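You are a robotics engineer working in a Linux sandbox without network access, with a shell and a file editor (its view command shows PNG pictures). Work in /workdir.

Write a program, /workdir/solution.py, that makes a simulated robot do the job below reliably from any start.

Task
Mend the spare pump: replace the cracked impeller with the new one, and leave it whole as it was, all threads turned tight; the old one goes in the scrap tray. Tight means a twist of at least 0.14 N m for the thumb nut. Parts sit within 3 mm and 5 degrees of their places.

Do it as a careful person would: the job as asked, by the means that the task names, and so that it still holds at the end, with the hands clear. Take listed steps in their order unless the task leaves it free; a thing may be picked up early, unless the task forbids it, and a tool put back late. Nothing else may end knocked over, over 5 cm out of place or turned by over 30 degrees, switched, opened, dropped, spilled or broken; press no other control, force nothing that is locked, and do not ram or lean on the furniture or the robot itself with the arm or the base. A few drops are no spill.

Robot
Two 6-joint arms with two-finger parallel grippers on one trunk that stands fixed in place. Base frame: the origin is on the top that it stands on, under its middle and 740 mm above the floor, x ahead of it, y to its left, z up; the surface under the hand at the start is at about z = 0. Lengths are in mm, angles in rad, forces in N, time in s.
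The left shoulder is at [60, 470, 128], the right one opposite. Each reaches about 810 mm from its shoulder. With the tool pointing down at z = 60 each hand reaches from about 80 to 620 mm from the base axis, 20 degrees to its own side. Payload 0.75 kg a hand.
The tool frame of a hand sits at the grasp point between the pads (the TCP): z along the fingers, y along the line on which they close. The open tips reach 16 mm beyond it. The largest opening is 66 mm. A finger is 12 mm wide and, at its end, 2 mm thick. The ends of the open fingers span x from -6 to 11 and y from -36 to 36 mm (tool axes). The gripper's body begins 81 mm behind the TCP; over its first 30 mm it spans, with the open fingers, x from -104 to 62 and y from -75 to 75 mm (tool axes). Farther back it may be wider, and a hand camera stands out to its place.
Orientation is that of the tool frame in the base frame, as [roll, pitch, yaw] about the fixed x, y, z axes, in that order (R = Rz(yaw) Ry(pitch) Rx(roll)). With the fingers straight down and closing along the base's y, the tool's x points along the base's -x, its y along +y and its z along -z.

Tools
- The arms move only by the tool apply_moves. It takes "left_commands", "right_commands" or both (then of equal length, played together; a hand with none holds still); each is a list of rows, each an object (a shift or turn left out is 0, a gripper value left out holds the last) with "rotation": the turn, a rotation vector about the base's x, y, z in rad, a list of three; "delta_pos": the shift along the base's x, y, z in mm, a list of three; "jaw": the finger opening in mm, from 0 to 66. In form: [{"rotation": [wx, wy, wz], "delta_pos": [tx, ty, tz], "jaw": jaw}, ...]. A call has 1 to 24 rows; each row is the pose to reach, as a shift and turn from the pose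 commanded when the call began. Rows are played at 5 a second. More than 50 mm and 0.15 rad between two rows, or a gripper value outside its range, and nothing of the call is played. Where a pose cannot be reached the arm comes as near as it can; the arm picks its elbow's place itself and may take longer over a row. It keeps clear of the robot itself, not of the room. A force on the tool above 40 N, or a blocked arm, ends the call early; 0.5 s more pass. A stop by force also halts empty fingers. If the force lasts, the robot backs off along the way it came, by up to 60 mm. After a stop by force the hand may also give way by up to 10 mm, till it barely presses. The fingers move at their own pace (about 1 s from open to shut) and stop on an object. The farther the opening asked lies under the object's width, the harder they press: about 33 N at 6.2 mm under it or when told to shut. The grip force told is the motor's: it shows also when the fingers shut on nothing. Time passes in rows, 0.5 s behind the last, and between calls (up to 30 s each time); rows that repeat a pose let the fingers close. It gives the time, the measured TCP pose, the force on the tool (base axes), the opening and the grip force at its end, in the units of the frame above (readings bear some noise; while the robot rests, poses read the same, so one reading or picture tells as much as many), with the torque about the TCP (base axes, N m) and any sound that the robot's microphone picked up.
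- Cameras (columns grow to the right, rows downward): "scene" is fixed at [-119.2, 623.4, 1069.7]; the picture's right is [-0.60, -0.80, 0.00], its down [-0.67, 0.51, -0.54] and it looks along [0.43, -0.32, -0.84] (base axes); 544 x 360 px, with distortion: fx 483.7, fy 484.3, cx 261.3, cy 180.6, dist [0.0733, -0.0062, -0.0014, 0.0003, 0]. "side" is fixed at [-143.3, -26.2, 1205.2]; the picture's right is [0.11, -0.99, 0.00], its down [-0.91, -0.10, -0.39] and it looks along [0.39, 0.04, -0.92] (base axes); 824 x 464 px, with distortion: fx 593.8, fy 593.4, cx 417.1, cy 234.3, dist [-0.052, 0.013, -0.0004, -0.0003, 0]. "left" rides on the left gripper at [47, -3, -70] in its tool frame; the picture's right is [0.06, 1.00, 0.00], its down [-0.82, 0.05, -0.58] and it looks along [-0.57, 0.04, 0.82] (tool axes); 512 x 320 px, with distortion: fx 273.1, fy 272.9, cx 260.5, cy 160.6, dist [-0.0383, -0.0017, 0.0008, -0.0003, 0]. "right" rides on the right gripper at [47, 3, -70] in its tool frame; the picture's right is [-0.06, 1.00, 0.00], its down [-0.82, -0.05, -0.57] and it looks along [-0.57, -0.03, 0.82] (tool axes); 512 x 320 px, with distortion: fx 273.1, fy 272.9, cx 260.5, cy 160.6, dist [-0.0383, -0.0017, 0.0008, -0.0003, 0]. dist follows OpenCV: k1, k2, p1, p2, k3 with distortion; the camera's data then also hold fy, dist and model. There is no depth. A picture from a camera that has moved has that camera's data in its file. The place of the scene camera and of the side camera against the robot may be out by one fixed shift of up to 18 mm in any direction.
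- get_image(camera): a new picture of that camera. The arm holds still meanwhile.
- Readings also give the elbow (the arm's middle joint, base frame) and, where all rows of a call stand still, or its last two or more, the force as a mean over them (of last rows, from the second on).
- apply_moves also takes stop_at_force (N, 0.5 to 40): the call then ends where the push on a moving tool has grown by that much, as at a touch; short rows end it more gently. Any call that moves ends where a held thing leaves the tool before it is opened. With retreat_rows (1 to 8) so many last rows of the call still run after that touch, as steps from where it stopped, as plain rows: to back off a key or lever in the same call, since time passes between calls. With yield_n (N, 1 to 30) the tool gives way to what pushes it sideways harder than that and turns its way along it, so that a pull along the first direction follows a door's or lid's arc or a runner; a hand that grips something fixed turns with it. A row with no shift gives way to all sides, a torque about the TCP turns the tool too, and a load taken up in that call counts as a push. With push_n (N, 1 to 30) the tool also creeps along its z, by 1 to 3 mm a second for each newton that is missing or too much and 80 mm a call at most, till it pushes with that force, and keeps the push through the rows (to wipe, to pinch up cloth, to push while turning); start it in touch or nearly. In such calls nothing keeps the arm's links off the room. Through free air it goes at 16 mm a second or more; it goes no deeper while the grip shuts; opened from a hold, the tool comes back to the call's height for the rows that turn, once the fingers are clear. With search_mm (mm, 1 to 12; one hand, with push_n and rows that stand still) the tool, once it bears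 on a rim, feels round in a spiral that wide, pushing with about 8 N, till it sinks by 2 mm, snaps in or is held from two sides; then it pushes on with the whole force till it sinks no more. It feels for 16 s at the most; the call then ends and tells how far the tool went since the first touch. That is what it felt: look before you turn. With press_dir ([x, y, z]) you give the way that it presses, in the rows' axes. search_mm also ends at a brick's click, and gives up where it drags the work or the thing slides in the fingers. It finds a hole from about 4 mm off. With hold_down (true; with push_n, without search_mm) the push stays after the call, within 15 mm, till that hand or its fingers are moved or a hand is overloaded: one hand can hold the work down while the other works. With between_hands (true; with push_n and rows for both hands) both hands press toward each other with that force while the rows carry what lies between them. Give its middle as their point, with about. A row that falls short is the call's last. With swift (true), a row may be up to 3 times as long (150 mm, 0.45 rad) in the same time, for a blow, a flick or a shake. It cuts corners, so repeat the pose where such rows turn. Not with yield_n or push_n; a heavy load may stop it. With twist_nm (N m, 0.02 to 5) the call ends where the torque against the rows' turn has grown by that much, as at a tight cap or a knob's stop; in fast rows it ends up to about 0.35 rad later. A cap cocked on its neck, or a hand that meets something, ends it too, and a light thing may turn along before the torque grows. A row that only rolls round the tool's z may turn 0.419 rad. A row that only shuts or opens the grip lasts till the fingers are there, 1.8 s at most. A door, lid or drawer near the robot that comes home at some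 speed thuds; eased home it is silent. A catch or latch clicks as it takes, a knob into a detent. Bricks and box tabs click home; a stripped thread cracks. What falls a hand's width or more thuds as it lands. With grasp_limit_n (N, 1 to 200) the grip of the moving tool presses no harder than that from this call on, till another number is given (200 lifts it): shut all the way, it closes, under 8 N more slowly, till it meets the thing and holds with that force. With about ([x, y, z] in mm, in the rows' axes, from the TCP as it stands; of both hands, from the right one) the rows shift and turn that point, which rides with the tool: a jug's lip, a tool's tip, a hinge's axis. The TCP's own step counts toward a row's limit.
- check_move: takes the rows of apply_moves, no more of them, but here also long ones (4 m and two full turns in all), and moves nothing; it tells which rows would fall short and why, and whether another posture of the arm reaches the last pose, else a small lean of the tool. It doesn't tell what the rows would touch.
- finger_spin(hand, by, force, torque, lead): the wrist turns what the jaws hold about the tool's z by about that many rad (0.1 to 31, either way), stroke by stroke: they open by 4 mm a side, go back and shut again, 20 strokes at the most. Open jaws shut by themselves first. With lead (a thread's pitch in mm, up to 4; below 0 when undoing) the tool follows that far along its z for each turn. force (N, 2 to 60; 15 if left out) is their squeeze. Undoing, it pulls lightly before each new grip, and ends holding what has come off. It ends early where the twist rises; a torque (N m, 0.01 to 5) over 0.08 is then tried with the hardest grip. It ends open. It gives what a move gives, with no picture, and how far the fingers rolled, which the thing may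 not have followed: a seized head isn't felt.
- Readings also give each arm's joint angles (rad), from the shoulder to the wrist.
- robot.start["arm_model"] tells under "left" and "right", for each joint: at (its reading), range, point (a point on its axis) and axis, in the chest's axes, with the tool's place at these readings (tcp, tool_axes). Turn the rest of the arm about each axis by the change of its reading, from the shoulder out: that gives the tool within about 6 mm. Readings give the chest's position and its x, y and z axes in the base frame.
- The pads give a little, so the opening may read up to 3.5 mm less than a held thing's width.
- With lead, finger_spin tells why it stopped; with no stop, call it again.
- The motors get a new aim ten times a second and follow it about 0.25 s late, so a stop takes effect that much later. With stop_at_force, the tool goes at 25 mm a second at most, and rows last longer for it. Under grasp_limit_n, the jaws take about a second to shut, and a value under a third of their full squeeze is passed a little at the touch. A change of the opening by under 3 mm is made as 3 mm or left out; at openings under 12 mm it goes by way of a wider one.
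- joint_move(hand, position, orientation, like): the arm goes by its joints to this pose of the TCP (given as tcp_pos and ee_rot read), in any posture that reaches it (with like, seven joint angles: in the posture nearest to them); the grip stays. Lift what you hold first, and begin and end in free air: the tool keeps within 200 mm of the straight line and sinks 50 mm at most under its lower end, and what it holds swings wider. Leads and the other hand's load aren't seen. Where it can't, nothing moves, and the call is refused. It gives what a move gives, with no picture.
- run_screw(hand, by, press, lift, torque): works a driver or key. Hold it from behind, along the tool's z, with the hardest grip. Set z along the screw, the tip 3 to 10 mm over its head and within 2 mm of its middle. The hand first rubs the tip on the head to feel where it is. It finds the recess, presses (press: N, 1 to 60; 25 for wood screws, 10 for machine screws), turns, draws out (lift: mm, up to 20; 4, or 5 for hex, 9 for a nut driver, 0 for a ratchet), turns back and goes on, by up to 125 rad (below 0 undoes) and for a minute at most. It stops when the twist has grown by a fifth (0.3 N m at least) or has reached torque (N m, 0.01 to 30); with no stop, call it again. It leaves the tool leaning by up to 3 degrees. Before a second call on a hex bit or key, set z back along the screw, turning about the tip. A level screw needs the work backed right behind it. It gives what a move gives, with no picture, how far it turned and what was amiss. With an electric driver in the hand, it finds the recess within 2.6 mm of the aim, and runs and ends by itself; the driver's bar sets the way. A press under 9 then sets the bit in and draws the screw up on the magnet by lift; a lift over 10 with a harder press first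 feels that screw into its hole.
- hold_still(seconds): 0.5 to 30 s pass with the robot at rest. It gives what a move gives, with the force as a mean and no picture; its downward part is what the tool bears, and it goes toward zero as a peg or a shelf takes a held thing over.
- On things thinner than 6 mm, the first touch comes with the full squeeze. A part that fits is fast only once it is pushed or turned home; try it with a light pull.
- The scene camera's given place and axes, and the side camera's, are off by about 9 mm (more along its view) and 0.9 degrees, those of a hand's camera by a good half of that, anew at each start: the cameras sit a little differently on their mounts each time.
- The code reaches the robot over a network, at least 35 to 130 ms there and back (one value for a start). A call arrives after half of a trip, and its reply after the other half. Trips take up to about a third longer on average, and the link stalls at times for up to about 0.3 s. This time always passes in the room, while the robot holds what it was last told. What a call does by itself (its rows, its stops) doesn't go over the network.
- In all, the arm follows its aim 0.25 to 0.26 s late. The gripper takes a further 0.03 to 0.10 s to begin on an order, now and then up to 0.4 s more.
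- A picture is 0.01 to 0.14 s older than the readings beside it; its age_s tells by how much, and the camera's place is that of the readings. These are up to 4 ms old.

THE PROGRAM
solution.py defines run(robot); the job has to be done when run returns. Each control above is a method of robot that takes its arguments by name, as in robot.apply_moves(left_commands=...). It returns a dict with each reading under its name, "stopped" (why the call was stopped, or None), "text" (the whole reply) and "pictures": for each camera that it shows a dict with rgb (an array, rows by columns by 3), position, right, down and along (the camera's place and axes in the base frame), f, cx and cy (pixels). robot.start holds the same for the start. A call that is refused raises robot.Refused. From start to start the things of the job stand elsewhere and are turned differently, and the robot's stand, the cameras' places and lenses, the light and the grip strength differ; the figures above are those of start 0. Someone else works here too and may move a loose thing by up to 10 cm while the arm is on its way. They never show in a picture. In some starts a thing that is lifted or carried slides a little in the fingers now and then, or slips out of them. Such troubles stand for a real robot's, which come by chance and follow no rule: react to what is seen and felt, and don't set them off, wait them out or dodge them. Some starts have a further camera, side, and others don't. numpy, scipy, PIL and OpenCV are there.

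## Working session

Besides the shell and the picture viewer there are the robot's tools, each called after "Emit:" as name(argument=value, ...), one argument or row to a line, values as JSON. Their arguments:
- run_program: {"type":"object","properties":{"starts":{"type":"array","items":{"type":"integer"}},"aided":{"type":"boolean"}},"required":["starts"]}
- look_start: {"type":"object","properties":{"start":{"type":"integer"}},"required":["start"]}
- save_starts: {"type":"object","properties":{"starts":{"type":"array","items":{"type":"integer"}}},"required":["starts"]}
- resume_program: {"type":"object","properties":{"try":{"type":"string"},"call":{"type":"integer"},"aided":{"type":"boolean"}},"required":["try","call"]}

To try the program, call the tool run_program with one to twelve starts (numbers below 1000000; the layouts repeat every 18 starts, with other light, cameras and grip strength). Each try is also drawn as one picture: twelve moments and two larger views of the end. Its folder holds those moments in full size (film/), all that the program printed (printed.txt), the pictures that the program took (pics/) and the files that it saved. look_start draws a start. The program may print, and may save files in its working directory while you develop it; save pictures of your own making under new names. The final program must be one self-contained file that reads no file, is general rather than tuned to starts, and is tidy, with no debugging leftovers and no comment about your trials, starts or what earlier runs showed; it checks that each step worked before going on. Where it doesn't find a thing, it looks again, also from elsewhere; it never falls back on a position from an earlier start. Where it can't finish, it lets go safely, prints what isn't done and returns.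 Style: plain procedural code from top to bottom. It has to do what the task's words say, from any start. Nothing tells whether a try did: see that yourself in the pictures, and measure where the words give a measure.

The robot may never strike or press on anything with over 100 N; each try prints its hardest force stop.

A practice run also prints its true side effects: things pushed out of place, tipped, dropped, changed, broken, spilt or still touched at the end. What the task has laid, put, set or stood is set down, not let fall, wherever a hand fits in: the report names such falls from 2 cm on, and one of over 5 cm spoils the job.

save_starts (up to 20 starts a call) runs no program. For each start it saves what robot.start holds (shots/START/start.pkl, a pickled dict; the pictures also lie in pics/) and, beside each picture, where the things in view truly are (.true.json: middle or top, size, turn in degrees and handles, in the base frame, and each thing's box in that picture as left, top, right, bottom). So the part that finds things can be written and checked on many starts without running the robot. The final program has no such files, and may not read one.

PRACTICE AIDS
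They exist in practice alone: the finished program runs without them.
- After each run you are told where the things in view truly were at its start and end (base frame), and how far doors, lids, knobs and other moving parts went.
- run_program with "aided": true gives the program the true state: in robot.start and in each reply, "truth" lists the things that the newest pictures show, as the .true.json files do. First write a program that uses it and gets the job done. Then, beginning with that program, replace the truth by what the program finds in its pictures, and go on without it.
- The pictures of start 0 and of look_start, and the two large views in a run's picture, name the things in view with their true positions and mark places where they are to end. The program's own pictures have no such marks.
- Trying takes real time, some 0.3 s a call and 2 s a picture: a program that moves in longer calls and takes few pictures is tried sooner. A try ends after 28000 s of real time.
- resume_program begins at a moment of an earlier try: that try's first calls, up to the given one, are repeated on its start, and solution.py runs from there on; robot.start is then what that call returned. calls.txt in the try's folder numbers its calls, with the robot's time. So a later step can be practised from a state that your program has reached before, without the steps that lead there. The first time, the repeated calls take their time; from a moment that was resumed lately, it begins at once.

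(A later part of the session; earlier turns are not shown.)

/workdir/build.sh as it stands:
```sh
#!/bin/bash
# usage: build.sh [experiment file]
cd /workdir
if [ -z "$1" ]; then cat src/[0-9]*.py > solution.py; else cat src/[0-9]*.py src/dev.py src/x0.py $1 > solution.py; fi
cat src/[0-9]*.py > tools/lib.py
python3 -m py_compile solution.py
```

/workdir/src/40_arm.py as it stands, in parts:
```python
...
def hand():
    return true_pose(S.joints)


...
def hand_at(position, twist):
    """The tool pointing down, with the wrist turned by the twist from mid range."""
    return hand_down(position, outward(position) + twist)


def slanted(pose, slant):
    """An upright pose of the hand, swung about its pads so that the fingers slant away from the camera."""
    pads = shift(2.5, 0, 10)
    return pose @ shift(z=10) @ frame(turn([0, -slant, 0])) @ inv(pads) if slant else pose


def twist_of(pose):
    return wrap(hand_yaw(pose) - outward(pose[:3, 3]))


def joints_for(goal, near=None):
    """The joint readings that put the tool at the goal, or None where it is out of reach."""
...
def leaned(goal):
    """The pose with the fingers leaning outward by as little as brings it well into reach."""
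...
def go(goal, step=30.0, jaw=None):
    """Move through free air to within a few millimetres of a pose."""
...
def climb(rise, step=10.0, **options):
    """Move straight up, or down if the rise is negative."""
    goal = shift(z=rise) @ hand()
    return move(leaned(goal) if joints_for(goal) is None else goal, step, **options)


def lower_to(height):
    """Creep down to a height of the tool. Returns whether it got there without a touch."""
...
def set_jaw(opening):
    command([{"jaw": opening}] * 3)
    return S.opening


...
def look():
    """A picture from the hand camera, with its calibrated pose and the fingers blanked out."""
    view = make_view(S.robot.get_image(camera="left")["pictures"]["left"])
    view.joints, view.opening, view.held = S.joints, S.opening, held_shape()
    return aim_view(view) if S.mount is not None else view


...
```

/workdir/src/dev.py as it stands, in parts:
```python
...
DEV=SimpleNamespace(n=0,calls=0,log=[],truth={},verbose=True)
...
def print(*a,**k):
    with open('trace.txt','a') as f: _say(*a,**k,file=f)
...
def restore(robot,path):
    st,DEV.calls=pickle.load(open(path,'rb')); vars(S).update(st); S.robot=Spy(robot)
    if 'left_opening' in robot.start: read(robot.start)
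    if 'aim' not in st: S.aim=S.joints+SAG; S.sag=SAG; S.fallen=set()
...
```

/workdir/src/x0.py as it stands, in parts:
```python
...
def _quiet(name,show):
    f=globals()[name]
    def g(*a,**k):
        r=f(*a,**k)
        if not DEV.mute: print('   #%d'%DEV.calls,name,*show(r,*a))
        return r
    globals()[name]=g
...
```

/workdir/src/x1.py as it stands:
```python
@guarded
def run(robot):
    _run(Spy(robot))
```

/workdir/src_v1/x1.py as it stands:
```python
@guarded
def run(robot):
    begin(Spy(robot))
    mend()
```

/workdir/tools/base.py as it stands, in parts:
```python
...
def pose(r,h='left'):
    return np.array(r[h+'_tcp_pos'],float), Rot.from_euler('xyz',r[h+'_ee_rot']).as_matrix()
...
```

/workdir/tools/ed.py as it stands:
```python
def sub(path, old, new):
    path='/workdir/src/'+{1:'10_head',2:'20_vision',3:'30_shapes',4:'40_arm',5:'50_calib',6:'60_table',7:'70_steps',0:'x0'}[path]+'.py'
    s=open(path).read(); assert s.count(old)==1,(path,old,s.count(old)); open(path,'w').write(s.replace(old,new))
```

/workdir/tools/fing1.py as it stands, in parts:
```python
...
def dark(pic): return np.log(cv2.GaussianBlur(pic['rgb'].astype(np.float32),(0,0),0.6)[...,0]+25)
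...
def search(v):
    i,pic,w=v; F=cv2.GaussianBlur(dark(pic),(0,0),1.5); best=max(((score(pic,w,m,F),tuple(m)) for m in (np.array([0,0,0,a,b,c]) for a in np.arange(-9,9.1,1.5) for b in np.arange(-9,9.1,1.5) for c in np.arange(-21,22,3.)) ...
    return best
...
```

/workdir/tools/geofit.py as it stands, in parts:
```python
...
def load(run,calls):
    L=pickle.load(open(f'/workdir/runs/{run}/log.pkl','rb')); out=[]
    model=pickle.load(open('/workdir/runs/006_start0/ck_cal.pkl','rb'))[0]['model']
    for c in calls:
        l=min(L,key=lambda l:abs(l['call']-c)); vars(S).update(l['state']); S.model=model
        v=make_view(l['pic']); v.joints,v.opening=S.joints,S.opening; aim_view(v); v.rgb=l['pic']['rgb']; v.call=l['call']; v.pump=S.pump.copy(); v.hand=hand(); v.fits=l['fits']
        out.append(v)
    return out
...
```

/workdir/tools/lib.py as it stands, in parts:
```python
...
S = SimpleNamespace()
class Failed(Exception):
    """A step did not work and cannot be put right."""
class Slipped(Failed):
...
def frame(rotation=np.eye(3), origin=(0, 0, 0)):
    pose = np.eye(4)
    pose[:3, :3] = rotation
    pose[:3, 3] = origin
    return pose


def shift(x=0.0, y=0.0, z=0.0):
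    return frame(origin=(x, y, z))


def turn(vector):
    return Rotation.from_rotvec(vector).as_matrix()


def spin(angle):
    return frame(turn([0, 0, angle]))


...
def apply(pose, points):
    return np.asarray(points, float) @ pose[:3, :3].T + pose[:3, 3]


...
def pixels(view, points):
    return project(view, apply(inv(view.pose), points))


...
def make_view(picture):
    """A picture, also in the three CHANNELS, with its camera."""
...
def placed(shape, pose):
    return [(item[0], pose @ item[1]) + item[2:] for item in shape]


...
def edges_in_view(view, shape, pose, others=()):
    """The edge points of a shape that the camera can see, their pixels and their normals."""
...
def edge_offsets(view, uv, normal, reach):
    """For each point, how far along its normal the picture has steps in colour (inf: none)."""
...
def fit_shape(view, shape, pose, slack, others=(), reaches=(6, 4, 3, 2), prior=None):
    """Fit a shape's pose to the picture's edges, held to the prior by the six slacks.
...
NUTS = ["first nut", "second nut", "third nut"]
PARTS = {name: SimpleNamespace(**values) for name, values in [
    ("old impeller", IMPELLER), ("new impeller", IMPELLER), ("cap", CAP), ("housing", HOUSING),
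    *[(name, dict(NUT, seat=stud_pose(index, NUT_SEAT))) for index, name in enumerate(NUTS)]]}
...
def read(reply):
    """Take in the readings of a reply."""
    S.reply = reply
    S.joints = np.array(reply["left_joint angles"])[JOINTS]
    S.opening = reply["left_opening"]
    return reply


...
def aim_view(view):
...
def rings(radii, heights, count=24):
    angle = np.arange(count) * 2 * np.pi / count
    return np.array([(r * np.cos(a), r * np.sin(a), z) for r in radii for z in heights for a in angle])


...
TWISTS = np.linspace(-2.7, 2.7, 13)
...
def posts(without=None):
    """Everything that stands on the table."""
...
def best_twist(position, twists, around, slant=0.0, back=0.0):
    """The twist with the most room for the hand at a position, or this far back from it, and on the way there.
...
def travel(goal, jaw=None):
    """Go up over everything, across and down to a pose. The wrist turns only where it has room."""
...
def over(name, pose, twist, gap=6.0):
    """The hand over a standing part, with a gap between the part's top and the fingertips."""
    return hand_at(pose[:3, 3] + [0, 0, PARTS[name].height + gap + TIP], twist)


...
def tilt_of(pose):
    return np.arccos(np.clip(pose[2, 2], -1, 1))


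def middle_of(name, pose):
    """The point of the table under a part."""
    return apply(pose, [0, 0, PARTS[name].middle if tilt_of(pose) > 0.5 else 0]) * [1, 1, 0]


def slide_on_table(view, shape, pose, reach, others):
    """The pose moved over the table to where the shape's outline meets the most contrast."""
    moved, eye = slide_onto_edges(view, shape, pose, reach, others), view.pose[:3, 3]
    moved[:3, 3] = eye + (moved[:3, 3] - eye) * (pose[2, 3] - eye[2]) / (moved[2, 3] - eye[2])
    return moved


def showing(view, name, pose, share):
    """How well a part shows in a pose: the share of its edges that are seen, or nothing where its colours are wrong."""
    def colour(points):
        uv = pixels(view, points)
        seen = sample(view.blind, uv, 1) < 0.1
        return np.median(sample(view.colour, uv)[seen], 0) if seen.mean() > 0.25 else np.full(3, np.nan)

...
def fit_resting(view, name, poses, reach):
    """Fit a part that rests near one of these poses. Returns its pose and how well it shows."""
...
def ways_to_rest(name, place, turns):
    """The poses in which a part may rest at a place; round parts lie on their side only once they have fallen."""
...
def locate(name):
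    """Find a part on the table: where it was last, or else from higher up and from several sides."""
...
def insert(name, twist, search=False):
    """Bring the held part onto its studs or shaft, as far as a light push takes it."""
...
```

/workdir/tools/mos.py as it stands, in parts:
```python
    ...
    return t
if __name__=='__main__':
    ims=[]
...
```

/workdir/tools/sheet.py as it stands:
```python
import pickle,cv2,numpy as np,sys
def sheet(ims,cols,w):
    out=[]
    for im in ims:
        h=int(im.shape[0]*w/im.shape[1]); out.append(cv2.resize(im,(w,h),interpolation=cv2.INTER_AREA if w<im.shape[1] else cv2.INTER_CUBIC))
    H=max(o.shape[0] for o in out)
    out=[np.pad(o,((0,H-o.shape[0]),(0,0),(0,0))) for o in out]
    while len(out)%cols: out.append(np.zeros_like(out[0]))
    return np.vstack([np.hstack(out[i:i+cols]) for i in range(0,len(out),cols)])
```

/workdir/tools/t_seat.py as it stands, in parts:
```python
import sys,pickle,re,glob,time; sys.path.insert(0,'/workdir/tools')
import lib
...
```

```bash
cd /workdir && cat > src/x3.py <<'E'
@guarded
def run(robot):
    restore(robot,CK)
    DEV.verbose=False; DEV.mute=True
    rng=np.random.default_rng(SEED); S.correction=frame()
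    true_pump=np.r_[np.round(S.pump[:2,3]/50)*50,0]; off=S.pump[:3,3]-true_pump
    where={n:middle_of(n,S.places[n]) for n in NUTS+['cap']}
    def seen(name,radius):
        key='cap' if name=='cap' else 'thumb nut'
        c=[t for t in DEV.truth if key in t['name'] and t['centre'][2]<20 and all(norm((t['centre']+off-where[o])[:2])>8 for o in NUTS if o!=name and name!='cap')]
        c=[t for t in c if norm((t['centre']+off-where[name])[:2])<radius]
        if not c: return None
        t=min(c,key=lambda t:norm((t['centre']+off-where[name])[:2])); where[name]=(t['centre']+off)*[1,1,0]; S.places[name]=shift(*where[name]); return t
    def at(name,gap,twists):
        p=over(name,shift(*where[name]),0,gap)[:3,3]
        tw,room=best_twist(p,twists,posts(name))
        if room<3: tw,room=best_twist(p,TWISTS,posts(name))
        if room<0: raise Failed('room')
        go(leaned(hand_at([*hand()[:2,3],max(hand()[2,3],p[2])],twist_of(hand()))))
        travel(leaned(hand_at(p,tw)),66 if gap>50 else PARTS[name].jaw); return tw
    alive=['cap']+NUTS
    for k in range(ROUNDS):
        name='cap' if k%2 and 'cap' in alive else rng.choice([n for n in alive if n!='cap'])
        name=str(name)
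        try:
            tw=at(name,70,[twist_of(hand())]); look()
            if seen(name,150) is None: raise Failed('lost')
            DEV.log[-1]['label']=(name,70,seen(name,10),where[name])
            for gap,tws in ((25,[tw]),(25,[rng.uniform(-2.7,2.7)]),(12,None)):
                tw=at(name,gap,tws or [tw]); look(); t=seen(name,10)
                DEV.log[-1]['label']=(name,gap,t,where[name])
            print(k,name,t)
            go(hand_at(where[name]+[0,0,36],tw),10); lower_to(20.5); set_jaw(0); climb(rng.uniform(18,45))
            g=slanted(hand()@shift(z=-10),rng.choice([0.75,-0.6]))
            if joints_for(g) is not None: go(g)
            set_jaw(40); climb(40)
        except Failed as e:
            print('drop',name,e); alive.remove(name)
            if alive in([],['cap']): break
E
mk(){ (echo "CK='/workdir/runs/$1/ck_$2.pkl'; SEED=$3; ROUNDS=22"; cat src/x3.py) > /tmp/x.py; ./build.sh /tmp/x.py; }; declare -f mk > tools/mk.sh; mk 045_start16 259 1; for s in 0 13 9 14 2; do grep -h "^CK.*pull_off old" runs/045_start$s/trace.txt; done
```

```text
CK 272 == pull_off old impeller 
CK 291 == pull_off old impeller 
CK 281 == pull_off old impeller 
CK 272 == pull_off old impeller 
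CK 280 == pull_off old impeller 
```

Emit:
resume_program(
  try="045_start16",
  call=259,
  aided=true,
)

```text
start 16: the program ran to its end; ended at 627 s after 158 calls; force stops 0; side effects: none; picture: runs/046_start16/film.png
truly, at the start (base frame, mm): new impeller middle [122.0, 274.0, 11.0], turned -85.0 degrees; pump housing middle [145.0, 0.0, 117.0], turned -90.0 degrees; shaft cap middle [150.0, 0.0, 114.0], turned -90.0 degrees; thumb nut middle [198.0, 0.0, 132.0], turned -90.0 degrees; thumb nut middle [130.0, 44.0, 132.0], turned -90.0 degrees; thumb nut middle [130.0, -44.0, 132.0], turned -90.0 degrees; scrap top [135.0, -220.0, 4.0], turned -90.0 degrees; leaflet middle [433.0, 344.0, 133.0], turned -98.0 degrees; scrap tray middle [135.0, -220.0, 14.0], turned -90.0 degrees
truly, at the end (base frame, mm):
```

```bash
cd /workdir && grep -v "roll(\|lower_to\|#" runs/046_start16/trace.txt | cut -c1-260 | head -40
```

```text
0 second nut {'name': 'thumb nut', 'centre': [155.0, 139.0, 8.0], 'size': [21.0, 21.0, 16.0], 'yaw': -125.0, 'tilt': 0, 'foot_top_z': [0.0, 16.0]}
1 cap {'name': 'shaft cap', 'centre': [225.0, 137.0, 6.0], 'size': [15.0, 15.0, 12.0], 'yaw': -127.0, 'tilt': 0, 'foot_top_z': [0.0, 12.0]}
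2 second nut {'name': 'thumb nut', 'centre': [142.0, 143.0, 10.0], 'size': [21.0, 21.0, 16.0], 'yaw': -151.0, 'tilt': 50, 'foot_top_z': [-6.0, 26.0]}
3 cap {'name': 'shaft cap', 'centre': [228.0, 140.0, 6.0], 'size': [15.0, 15.0, 12.0], 'yaw': -118.0, 'tilt': 0, 'foot_top_z': [0.0, 12.0]}
4 third nut {'name': 'thumb nut', 'centre': [270.0, 95.0, 8.0], 'size': [21.0, 21.0, 16.0], 'yaw': 21.0, 'tilt': 0, 'foot_top_z': [0.0, 16.0]}
drop third nut the arm does not get where it is sent
drop cap lost
drop first nut lost
drop second nut lost
```

```bash
cd /workdir && tail -22 runs/046_start16/trace.txt | sed 's/  */ /g' | cut -c1-250; python3 - <<'E'
import pickle,sys
sys.path.insert(0,'tools')
from lib import *
np.set_printoptions(precision=2,suppress=True,linewidth=200)
L=pickle.load(open('runs/046_start16/log.pkl','rb'))
for l in L[-6:]: print(l['call'],l['state']['joints'],l['state']['aim'])
print(L[0]['state']['limits'].T)
E
tail -22 runs/046_start16/calls.txt
```

```text
0 second nut {'name': 'thumb nut', 'centre': [155.0, 139.0, 8.0], 'size': [21.0, 21.0, 16.0], 'yaw': -125.0, 'tilt': 0, 'foot_top_z': [0.0, 16.0]}
 #280 t474 lower_to(20.5,) 1.0 hand [ 5.26 138.85 20.28] lean [ 0.02 -0.11] yaw65.5 F [-0.7, -0.3, 2.3] Tz 0.02 jaw 30.4 lead [ 1.4 -2.1 -10.8]
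1 cap {'name': 'shaft cap', 'centre': [225.0, 137.0, 6.0], 'size': [15.0, 15.0, 12.0], 'yaw': -127.0, 'tilt': 0, 'foot_top_z': [0.0, 12.0]}
 #307 t502 lower_to(20.5,) 1.0 hand [ 76.81 135.38 19.9 ] lean [ 0.1 -0.01] yaw75.3 F [0.3, -1.3, 2.0] Tz -0.03 jaw 28.0 lead [ 2. -0.9 -11.9]
 #328 t527 roll(0.67,) hand [ -6.11 141.6 188. ] lean [-0.26 -0.57] yaw25.8 F [1.9, -5.1, -0.3] Tz -0.03 jaw 31.1 lead [-0.1 -1.9 -3.2]
2 second nut {'name': 'thumb nut', 'centre': [142.0, 143.0, 10.0], 'size': [21.0, 21.0, 16.0], 'yaw': -151.0, 'tilt': 50, 'foot_top_z': [-6.0, 26.0]}
 #337 t534 lower_to(20.5,) 1.0 hand [ -6.64 142.06 20.09] lean [ 0.09 -0.48] yaw25.8 F [0.6, -1.1, 3.0] Tz -0.06 jaw 31.1 lead [ 1.2 -1.8 -11.4]
 #355 t558 roll(4.33,) hand [ 80.02 137.38 192.2 ] lean [-0.85 0.85] yaw151.4 F [-0.9, 1.6, -0.2] Tz -0.03 jaw 27.6 lead [ 1.3 -3.8 -6.9]
3 cap {'name': 'shaft cap', 'centre': [228.0, 140.0, 6.0], 'size': [15.0, 15.0, 12.0], 'yaw': -118.0, 'tilt': 0, 'foot_top_z': [0.0, 12.0]}
 #365 t566 lower_to(20.5,) 1.0 hand [ 80.88 137.64 20.84] lean [ 0.17 -0.56] yaw151.4 F [1.1, -0.5, 1.4] Tz 0.05 jaw 27.6 lead [ 1.1 -1.8 -11.5]
 #385 t592 roll(-1.63,) hand [121.17 92.68 189.82] lean [-1.13 -1.74] yaw-113.9 F [3.5, -6.5, 1.4] Tz 0.0 jaw 30.8 lead [ 0. -0.2 0.5]
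4 third nut {'name': 'thumb nut', 'centre': [270.0, 95.0, 8.0], 'size': [21.0, 21.0, 16.0], 'yaw': 21.0, 'tilt': 0, 'foot_top_z': [0.0, 16.0]}
 #395 t600 lower_to(20.5,) 1.0 hand [122.42 92.18 20.03] lean [ 0.42 -0.49] yaw-113.1 F [-0.1, -0.8, 2.7] Tz 0.04 jaw 30.8 lead [ 0.3 -2.7 -10.3]
 #400 FAILED the arm does not get where it is sent <- _run_module_as_main _run_code <module> run run go
drop third nut the arm does not get where it is sent
 #405 apply_moves | heard: thud
 #407 FAILED lost <- _run_module_as_main _run_code <module> run run
drop cap lost
 #412 FAILED lost <- _run_module_as_main _run_code <module> run run
drop first nut lost
 #417 FAILED lost <- _run_module_as_main _run_code <module> run run
drop second nut lost
381 [ 1.06  0.35  1.67  0.02  1.12 -2.61] [ 1.05  0.36  1.7   0.03  1.05 -2.62]
389 [ 1.05  0.35  1.7   0.03  1.1  -0.98] [ 1.06  0.37  1.7   0.    1.05 -0.96]
392 [ 1.05  0.37  1.69  0.03  1.06 -0.98] [ 1.06  0.38  1.7   0.    1.01 -0.96]
407 [ 1.09  0.12  1.88  0.03  1.13 -0.99] [ 1.11  0.14  1.9   0.01  1.09 -0.97]
412 [ 1.12  0.53  1.22  0.03  1.38 -0.99] [ 1.13  0.53  1.25  0.01  1.33 -0.99]
417 [ 1.32 -0.02  2.    0.03  1.13 -1.  ] [ 1.33 -0.    2.03  0.01  1.07 -0.98]
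[[-2.95 -1.72  0.13 -2.95 -1.73 -2.95]
 [ 2.95  1.12  3.01  2.95  2.1   2.95]]
396 601.3 s apply_moves
397 602.7 s apply_moves
398 604.9 s apply_moves
399 605.7 s apply_moves
400 606.5 s apply_moves
401 608.3 s apply_moves
402 609.1 s apply_moves
403 610.5 s apply_moves
404 611.9 s apply_moves
405 613.3 s apply_moves
406 614.1 s apply_moves
407 614.1 s get_image
408 614.9 s apply_moves
409 616.3 s apply_moves
410 618.7 s apply_moves
411 620.1 s apply_moves
412 620.2 s get_image
413 621.1 s apply_moves
414 622.5 s apply_moves
415 625.3 s apply_moves
416 626.7 s apply_moves
417 626.8 s get_image
```

View /workdir/runs/046_start16/film.png

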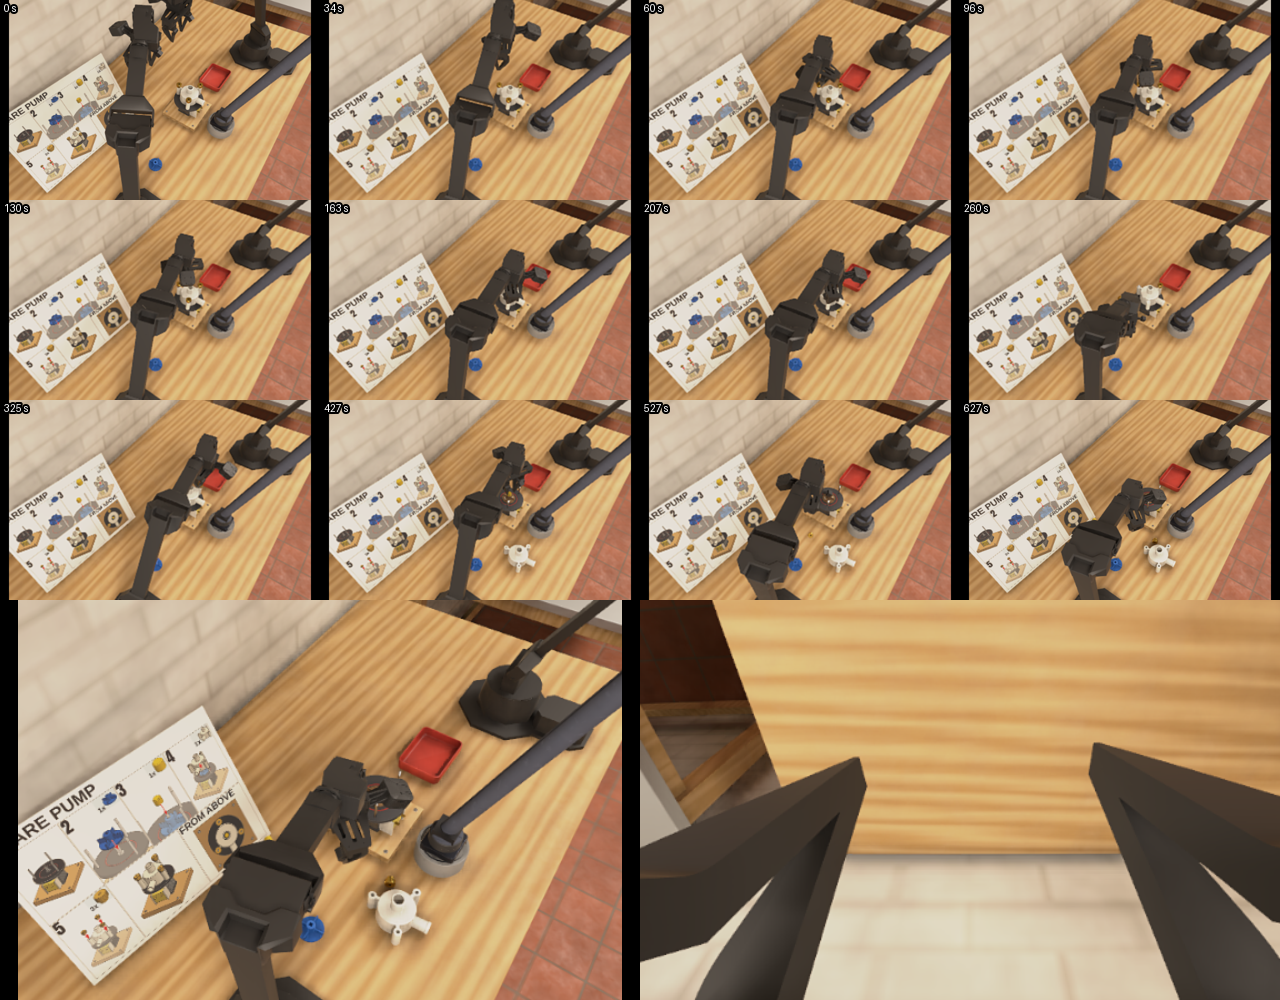

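```bash
cd /workdir && cat > tools/t_rest.py <<'E'
import sys,pickle,re,glob,time; sys.path.insert(0,'/workdir/tools')
import lib
from lib import *
from sheet import sheet
np.set_printoptions(precision=1,suppress=True,linewidth=200)
_L={}
def load(run,call):
    d='/workdir/runs/'+run
    if run not in _L:
        cks=sorted(glob.glob(d+'/ck_*')) or sorted(glob.glob('/workdir/runs/045_'+run[4:]+'/ck_*'))
        _L[run]=pickle.load(open(d+'/log.pkl','rb')),pickle.load(open(cks[0],'rb'))[0]
    L,st=_L[run]; l=min(L,key=lambda l:abs(l['call']-call))
    vars(S).update(st); vars(S).update(pickle.loads(pickle.dumps(l['state'])))
    v=make_view(l['pic']); v.joints,v.opening=S.joints,S.opening; v.raw=l['pic']['rgb']; v.held=[]
    return aim_view(v),l
def crop(v,shape,pose,text,z=5,r=34,draw=True):
    c=pixels(v,apply(pose,[0,0,7])); x0,y0=int(c[0]-r),int(c[1]-r)
    im=cv2.warpAffine(v.raw[:,:,::-1],np.float32([[z,0,-x0*z+(z-1)/2],[0,z,-y0*z+(z-1)/2]]),(2*r*z,2*r*z),flags=cv2.INTER_CUBIC)
    if draw:
        p,uv,n=edges_in_view(v,shape,pose); ok=np.abs(edge_offsets(v,uv,n,2)).min(1)<1
        for u,o in zip(uv,ok): cv2.circle(im,tuple(int(k) for k in np.round(((u-[x0,y0]+0.5)*z-0.5)*16)),24,(255,0,0) if o else (0,0,255),-1,cv2.LINE_AA,4)
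    cv2.putText(im,text,(3,im.shape[0]-6),0,0.5,(0,0,0),2); return im
if __name__=='__main__':
    ims=[]
    for run,call,name,place in [('045_start16',486,'first nut',(277,18)),('045_start16',535,'first nut',(277,18)),('045_start16',509,'first nut',(277,18)),('045_start16',567,'first nut',(277,18)),('045_start16',602,'first nut',(381,-16)),('045_start16',604,'first nut',(381,-16)),('045_start16',596,'first nut',(381,-16)),('045_start16',479,'first nut',(277,18))]:
        v,l=load(run,call); S.fallen={name}
        P=ways_to_rest(name,np.r_[place,0],24); R=[fit_resting(v,name,[p],20) for p in P]
        by={}
        for p,s in R:
            k=round(np.degrees(tilt_of(p))/10)*10
            if s>by.get(k,(0,-1))[1]: by[k]=(p,s)
        print(call,{k:round(float(x[1]),2) for k,x in by.items()})
        p,s=max([x for k,x in by.items() if k>0],key=lambda x:x[1])
        ims.append(crop(v,PARTS[name].fallen,p,'%d %.0f %.2f'%(call,np.degrees(tilt_of(p)),s)))
    cv2.imwrite('/workdir/view/out.png',sheet(ims,4,ims[0].shape[1]))
E
OMP_NUM_THREADS=1 python3 tools/t_rest.py
```

```text
486 {0: 0.64, 60: 0.78, 90: 0.66, 180: 0.52}
535 {0: 0.63, 60: 0.77, 90: 0.74, 180: 0.62}
509 {0: 0.8, 60: 0.89, 90: 0.71, 180: 0.56}
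567 {0: 0.82, 60: 0.95, 90: 0.73, 180: 0.52}
602 {0: 0.98, 60: 0.88, 90: 0.76, 180: 0.98}
604 {0: 0.92, 60: 0.81, 90: 0.72, 180: 0.81}
596 {0: 1.02, 60: 0.88, 90: 0.81, 180: 1.05}
479 {0: 0.94, 60: 1.06, 90: 0.77, 180: 0.52}
```

View /workdir/view/out.png

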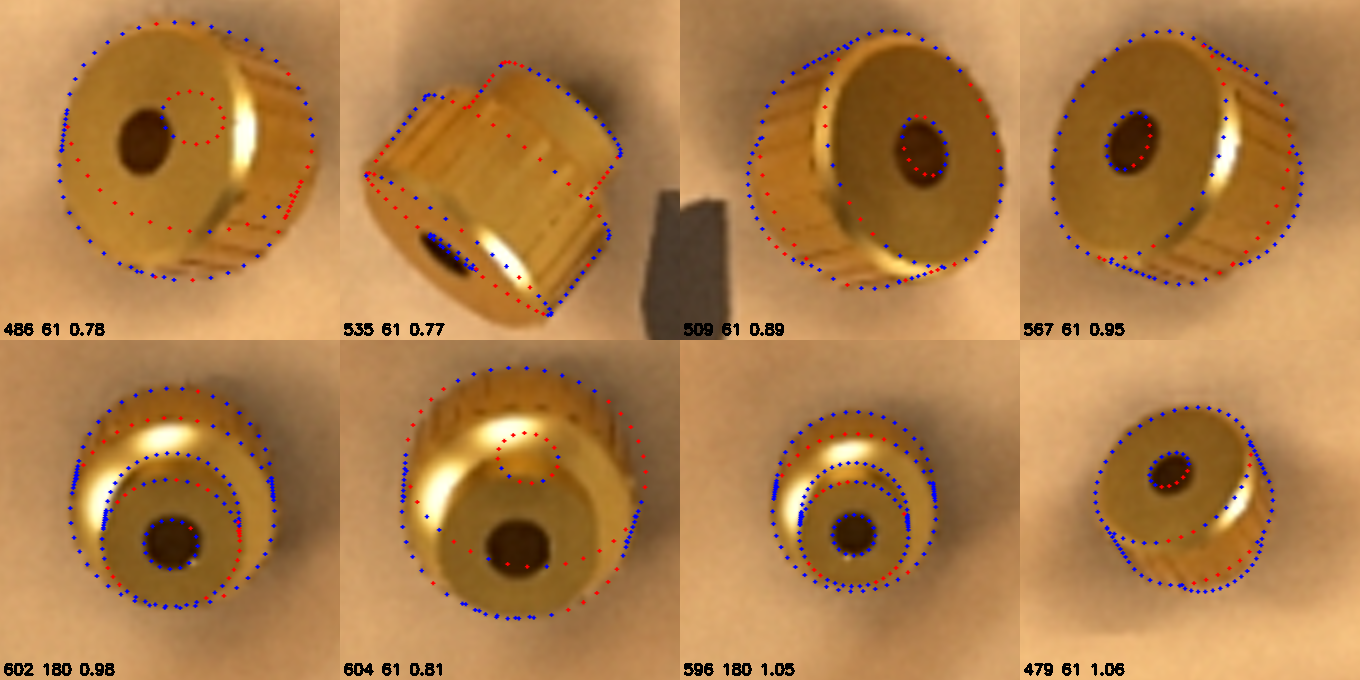

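```bash
cd /workdir && cat > tools/t_rest2.py <<'E'
from t_rest import *
here=frame()
def model(rn=6.7,zn=4.0,zh=6.6,rt=9.3):
    return [("drum",here,10.33,zh,15.2),("drum",here,rn,0,zh+.1),("sides",here,10.33,zh+.7,14.3,5),("sides",here,rn,0.5,zn,3),
      ("far",here,10.33,15,40),("near",here,10.33,zh,40),("ring",here,2.6,16,16)]
def under(rn=6.7,zn=4.0,zh=6.6):
    flip=frame(turn([np.pi,0,0]))
    return [("drum",here,10.33,zh,15.2),("drum",here,rn,0,zh+.1),("sides",here,10.33,zh+.7,14.3,5),
      ("far",flip,10.33,-zh,40),("near",flip,10.33,-15,40),("ring",here,2.6,0,16),("ring",here,rn,0.2,30)]
ims=[]
for run,call,name,place in [('045_start16',486,'first nut',(277,18)),('045_start16',535,'first nut',(277,18)),('045_start16',509,'first nut',(277,18)),('045_start16',567,'first nut',(277,18)),('045_start16',556,'first nut',(277,18)),('046_start16',334,'second nut',(144,145))]:
    v,l=load(run,call); R=[]
    sh=model()+[("near",here,6.7,0,30)]
    for yaw in np.arange(24)*np.pi/12:
        p=shift(*place,10)@spin(yaw)@frame(turn([0,0.87,0]))
        s=placed(sh,shift(z=-8))
        p=slide_on_table(v,s,p,20,())
        R.append(fit_shape(v,s,p,[0.2,0.2,0.2,2,2,2]))
    p,q=max(R,key=lambda r:r[1]); print(call,q,np.degrees(tilt_of(p)),p[:3,3],l.get('label',[0,0,0])[2])
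    ims.append(crop(v,sh,p@shift(z=-8),'%d %.0f %.2f'%(call,np.degrees(tilt_of(p)),q)))
for call in (602,604):
    v,l=load('045_start16',call); R=[]
    for dx in range(-6,7,2):
      for dy in range(-6,7,2):
        R.append(fit_shape(v,under(),shift(381+dx,-16+dy,16)@frame(turn([0,np.pi,0])),[0.005,0.005,0.3,5,5,0.2]))
    p,q=max(R,key=lambda r:r[1]); print(call,q,p[:3,3]); ims.append(crop(v,under(),p,'%d %.2f'%(call,q)))
cv2.imwrite('/workdir/view/out.png',sheet(ims,4,ims[0].shape[1]))
E
cd tools; OMP_NUM_THREADS=1 python3 t_rest2.py
```

```text
486 0.9726027397260274 50.904157385113294 [278.5  19.8  11.3] 0
535 0.9404761904761905 47.81622074751865 [278.6  19.   11.9] 0
509 0.9459459459459459 52.062427958458365 [278.   17.9  10.8] 0
567 0.9342105263157895 55.56748156037047 [279.1  18.5  11.2] 0
556 0.9642857142857143 51.528178076867945 [280.6  17.1  11.6] 0
334 0.9230769230769231 50.17789775950963 [143.4 144.6  11.2] {'name': 'thumb nut', 'centre': [142.0, 143.0, 10.0], 'size': [21.0, 21.0, 16.0], 'yaw': -151.0, 'tilt': 50, 'foot_top_z': [-6.0, 26.0]}
602 0.8645833333333334 [382.  -17.2  16. ]
604 0.8602150537634409 [382.1 -17.   16. ]
```

View /workdir/view/out.png

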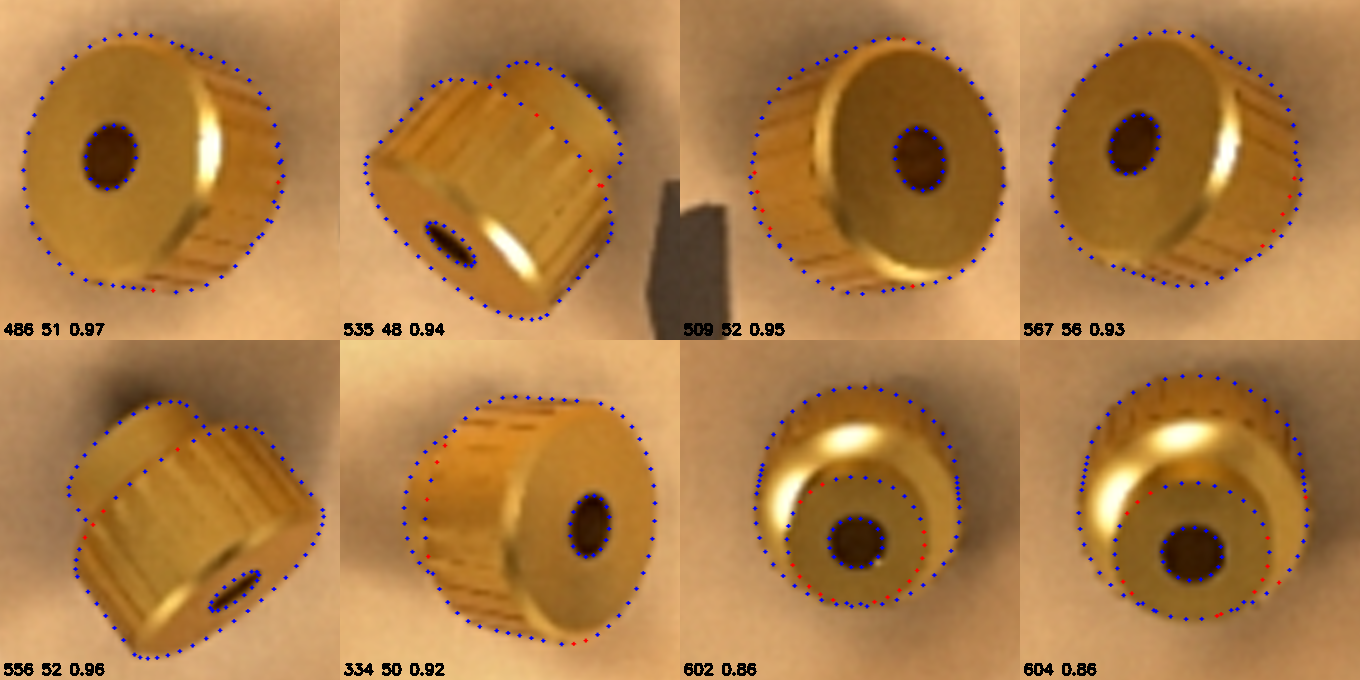

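```bash
cd /workdir/tools && python3 - <<'E'
from ed import sub
sub(2,'''        x, y, _ = apply(inv(pose), eye)
''','''        x, y, z = apply(inv(pose), eye)
''')
sub(2,'''            angle = angle[{"ring": near | ~near, "near": near, "far": ~near}[kind]]
''','''            halves = {"ring": near | ~near, "near": near, "far": ~near,
                      "top": near ^ (z > height), "bottom": near ^ (z < height)}
            angle = angle[halves[kind]]
''')
sub(2,'''# what lies behind them; the other kinds are edges that should show in a picture.
''','''# what lies behind them; the other kinds are edges that should show in a picture: a "line", a
# cylinder's "sides", a "ring", its "near" or "far" half, or the half that outlines a "top" or "bottom".
''')
sub(3,'''    shape = [("ring", here, radius, height, 16) for radius, height in holes]
    for radius, bottom, top in drums:
        shape += [("drum", here, radius, bottom, top), ("sides", here, radius, bottom + 1, top - 1, 8),
                  ("ring", here, radius, bottom, 40), ("ring", here, radius, top, 40)]
    return shape
''','''    shape = [("ring", here, radius, height, 16) for radius, height in holes]
    for radius, bottom, top in drums:
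        shape += [("drum", here, radius, bottom, top), ("sides", here, radius, bottom + 0.7, top - 0.7, 4),
                  ("bottom", here, radius, bottom, int(4.5 * radius)), ("top", here, radius, top, int(4.5 * radius))]
    return shape
''')
sub(3,'tilts=[(1.07, 11.2),','tilts=[(0.88, 12.1),')
sub(3,'[(10.33, 6.6, 15.2), (6.7, 0, 6.7)], [(2.6, 0), (2.6, 16)]), middle=11,','[(10.33, 6.6, 15.1), (6.7, 0, 6.7)], [(2.6, 0), (2.6, 16)]), middle=11, bored=True,')
sub(3,'[(3.5, 0)]), middle=6, tilts','[(3.5, 0)]), middle=6, bored=False,\n           tilts')
sub(7,'''    # The small parts may have faint edges on the wood, but they are yellower than anything round them.
    inside, outside = (colour(apply(pose, [0, 0, item.middle]) + rings([k * item.radius], [0])) for k in (0.55, 1.8))
    return (share + 0.2) * (inside[2] - outside[2] > 0.06)
''','''    # The small parts may have faint edges on the wood, but they are yellower than anything round them,
    # and their holes are dark.
    inside, outside = (colour(apply(pose, [0, 0, item.middle]) + rings([k * item.radius], [0])) for k in (0.55, 1.8))
    eye = apply(inv(pose), view.pose[:3, 3])
    end, hole = (item.height - 1 + item.bored, item.bored) if eye[2] > 0 else (0, True)
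    centre, face = (colour(apply(pose, rings([radius], [end]))) for radius in (1, 5.5))
    wrong = abs(eye[2]) > 0.35 * norm(eye) and (centre[0] < face[0] - 0.25) != hole
    return (share + 0.2 - 0.3 * wrong) * (inside[2] - outside[2] > 0.06)
''')
sub(7,'''    """The poses in which a part may rest at a place; round parts lie on their side only once they have fallen."""''','''    """The poses in which a part may rest at a place."""''')
sub(7,'for tilt, height in item.tilts if name in S.fallen else []:','for tilt, height in item.tilts:')
sub(7,'''        if name not in S.fallen or not PARTS[name].tilts:
''','''        if not PARTS[name].tilts or (share > 1.05 and tilt_of(pose) < 0.5):
''')
sub(7,'''                    return
        S.fallen.add(name)
''','''                    return
''')
sub(7,'''            S.fallen.discard(name)
''','')
sub(7,'''        S.places[name] = pose
    else:
        S.fallen.add(name)
''','''        S.places[name] = pose
''')
sub(7,'''        S.fallen.add(name)
        locate(name)
''','''        locate(name)
''')
sub(5,'S.seats, S.places, S.fallen, S.tray, S.idle = {name: item.seat for name, item in PARTS.items()}, {}, set(), None, []','S.seats, S.places, S.tray, S.idle = {name: item.seat for name, item in PARTS.items()}, {}, None, []')
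sub(0,'''_quiet('fit_grip',lambda r,v:('share %.2f'%DEV.log[-1]['fits'][-1][0]''','''_quiet('fit_grip',lambda r,v:('share %.2f'%max(f[0] for f in DEV.log[-1]['fits'][-4:])''')
E
cd .. && ./build.sh src/x1.py && OMP_NUM_THREADS=1 python3 tools/t_rest.py
cat > tools/t_rest3.py <<'E'
from t_rest import *
import lib
for d in sorted(glob.glob('/workdir/runs/04[125]*')):
    run=d.split('/')[-1]; out=[]
    for m in re.finditer(r'#(\d+) fit_resting (.*?) share (\S+) \[(.*?)\]',open(d+'/trace.txt').read()):
        name=m.group(2)
        if not PARTS[name].tilts or float(m.group(3))<0.55: continue
        v,l=load(run,int(m.group(1)))
        place=np.array(m.group(4).split(),float)*[1,1,0]
        by={}
        for p in ways_to_rest(name,place,24):
            p,s=fit_resting(v,name,[p],20); k=round(np.degrees(tilt_of(p))/10)*10
            by[k]=max(s,by.get(k,0))
        other=max(s for k,s in by.items() if k>0)
        if by[0]<1.0 or by[0]-other<0.1: out.append('%s %s z%.0f %s'%(m.group(1),name[:3],hand()[2,3],' '.join('%d:%.2f'%x for x in by.items())))
    print(run,*out,sep='\n   ')
E
cd tools; OMP_NUM_THREADS=1 python3 t_rest3.py
```

```text
486 {0: 0.34, 50: 1.17, 90: 0.66, 180: 0.27}
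535 {0: 0.33, 50: 1.11, 90: 0.84, 180: 0.39}
509 {0: 0.5, 50: 1.12, 90: 0.74, 180: 0.34}
567 {0: 0.52, 50: 1.0, 90: 0.81, 180: 0.33}
602 {0: 0.98, 50: 0.73, 90: 0.72, 180: 1.13}
604 {0: 0.92, 50: 0.71, 90: 0.67, 180: 0.54}
596 {0: 1.02, 50: 0.63, 90: 0.79, 180: 1.14}
479 {0: 0.64, 50: 1.2, 90: 0.78, 180: 0.29}
041_start17
   229 thi z46 0:0.99 50:0.57 90:0.72 180:0.32
041_start4
   152 sec z46 0:0.98 50:0.56 90:0.64 180:0.32
   666 sec z102 0:0.43 50:0.55 90:0.91 180:0.33
   672 sec z57 0:0.84 50:0.61 90:0.83 180:0.22
   675 sec z103 0:0.48 50:0.68 90:0.96 180:0.47
   678 sec z56 0:0.78 50:0.63 90:0.85 180:0.38
   684 sec z58 0:0.23 50:0.66 90:1.16 180:0.27
041_start5
041_start8
042_start10
042_start11
042_start12
042_start15
   228 thi z44 0:0.99 50:0.59 90:0.74 180:0.27
042_start5
   141 sec z44 0:0.99 50:0.67 90:0.68 180:0.22
042_start6
042_start7
045_start0
   819 thi z42 0:0.99 50:0.66 90:0.61 180:0.54
045_start1
045_start11
045_start13
045_start14
045_start15
   695 thi z107 0:0.99 50:0.55 90:0.63 180:0.54
045_start16
   79 fir z45 0:0.53 50:1.09 90:0.72 180:0.19
   479 fir z108 0:0.64 50:1.20 90:0.79 180:0.18
   486 fir z39 0:0.47 50:1.16 90:0.66 180:0.29
   504 fir z104 0:0.66 50:1.20 90:0.83 180:0.17
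   509 fir z47 0:0.52 50:1.11 90:0.79 180:0.41
   529 fir z98 0:0.62 50:1.17 90:0.79 180:0.40
   535 fir z45 0:0.30 50:1.11 90:0.84 180:0.37
   551 fir z106 0:0.48 50:1.11 90:0.82 180:0.34
   562 fir z109 0:0.50 50:1.14 90:0.84 180:0.41
   567 fir z45 0:0.57 50:1.00 90:0.84 180:0.29
   596 fir z104 0:1.02 50:0.63 90:0.79 180:1.14
   598 fir z56 0:0.71 50:0.70 90:0.74 180:1.14
   600 fir z101 0:1.03 50:0.60 90:0.76 180:1.13
   602 fir z63 0:0.99 50:0.77 90:0.70 180:1.12
   604 fir z45 0:0.95 50:0.68 90:0.69 180:1.08
   686 fir z102 0:0.00 50:0.69 90:0.84 180:0.22
   692 fir z100 0:0.29 50:0.36 90:0.77 180:0.22
045_start2
045_start3
045_start9
   523 fir z43 0:0.98 50:0.61 90:0.69 180:0.31
   833 thi z43 0:0.96 50:0.52 90:0.73 180:0.69
```

```bash
cd /workdir/tools && python3 - <<'E'
from ed import sub
sub(7,'''        moved, share = fit_shape(view, shape, slide_on_table(view, shape, spot, reach, others),
                                 [0.005, 0.005, 0.3, 5, 5, 0.2], others)
        pose = moved @ inv(spot) @ pose
        trials.append((pose, showing(view, name, pose, share)))
''','''        for start in (spot, slide_on_table(view, shape, spot, reach, others)):
            moved, share = fit_shape(view, shape, start, [0.005, 0.005, 0.3, 5, 5, 0.2], others)
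            found = moved @ inv(spot) @ pose
            trials.append((found, showing(view, name, found, share)))
''')
sub(7,'''        if not PARTS[name].tilts or (share > 1.05 and tilt_of(pose) < 0.5):
''','''        if not PARTS[name].tilts:
''')
E
cd .. && ./build.sh src/x1.py && cd tools && cat > t_rest4.py <<'E'
from t_rest import *
ims=[]
for a in sys.argv[1:]:
    run,calls=a.split(':')
    T=open('/workdir/runs/%s/trace.txt'%run).read()
    for c in calls.split(','):
        m=re.search(r'#%s fit_resting (.*?) share (\S+) \[(.*?)\]'%c,T); name=m.group(1)
        v,l=load(run,int(c)); place=np.array(m.group(3).split(),float)*[1,1,0]; t=time.time()
        p,s=fit_resting(v,name,ways_to_rest(name,place,24),20)
        ims.append(crop(v,PARTS[name].fallen if tilt_of(p)>0.5 else PARTS[name].shape,p,'%s t%.0f %.2f z%.0f'%(c,np.degrees(tilt_of(p)),s,hand()[2,3]),z=4,r=32))
print(time.time()-t)
cv2.imwrite('/workdir/view/out.png',sheet(ims,5,ims[0].shape[1]))
E
OMP_NUM_THREADS=1 python3 t_rest4.py 041_start4:666,672,675,678,684 045_start16:686,692,604,567 045_start9:833
```

```text
1.1036567687988281
```

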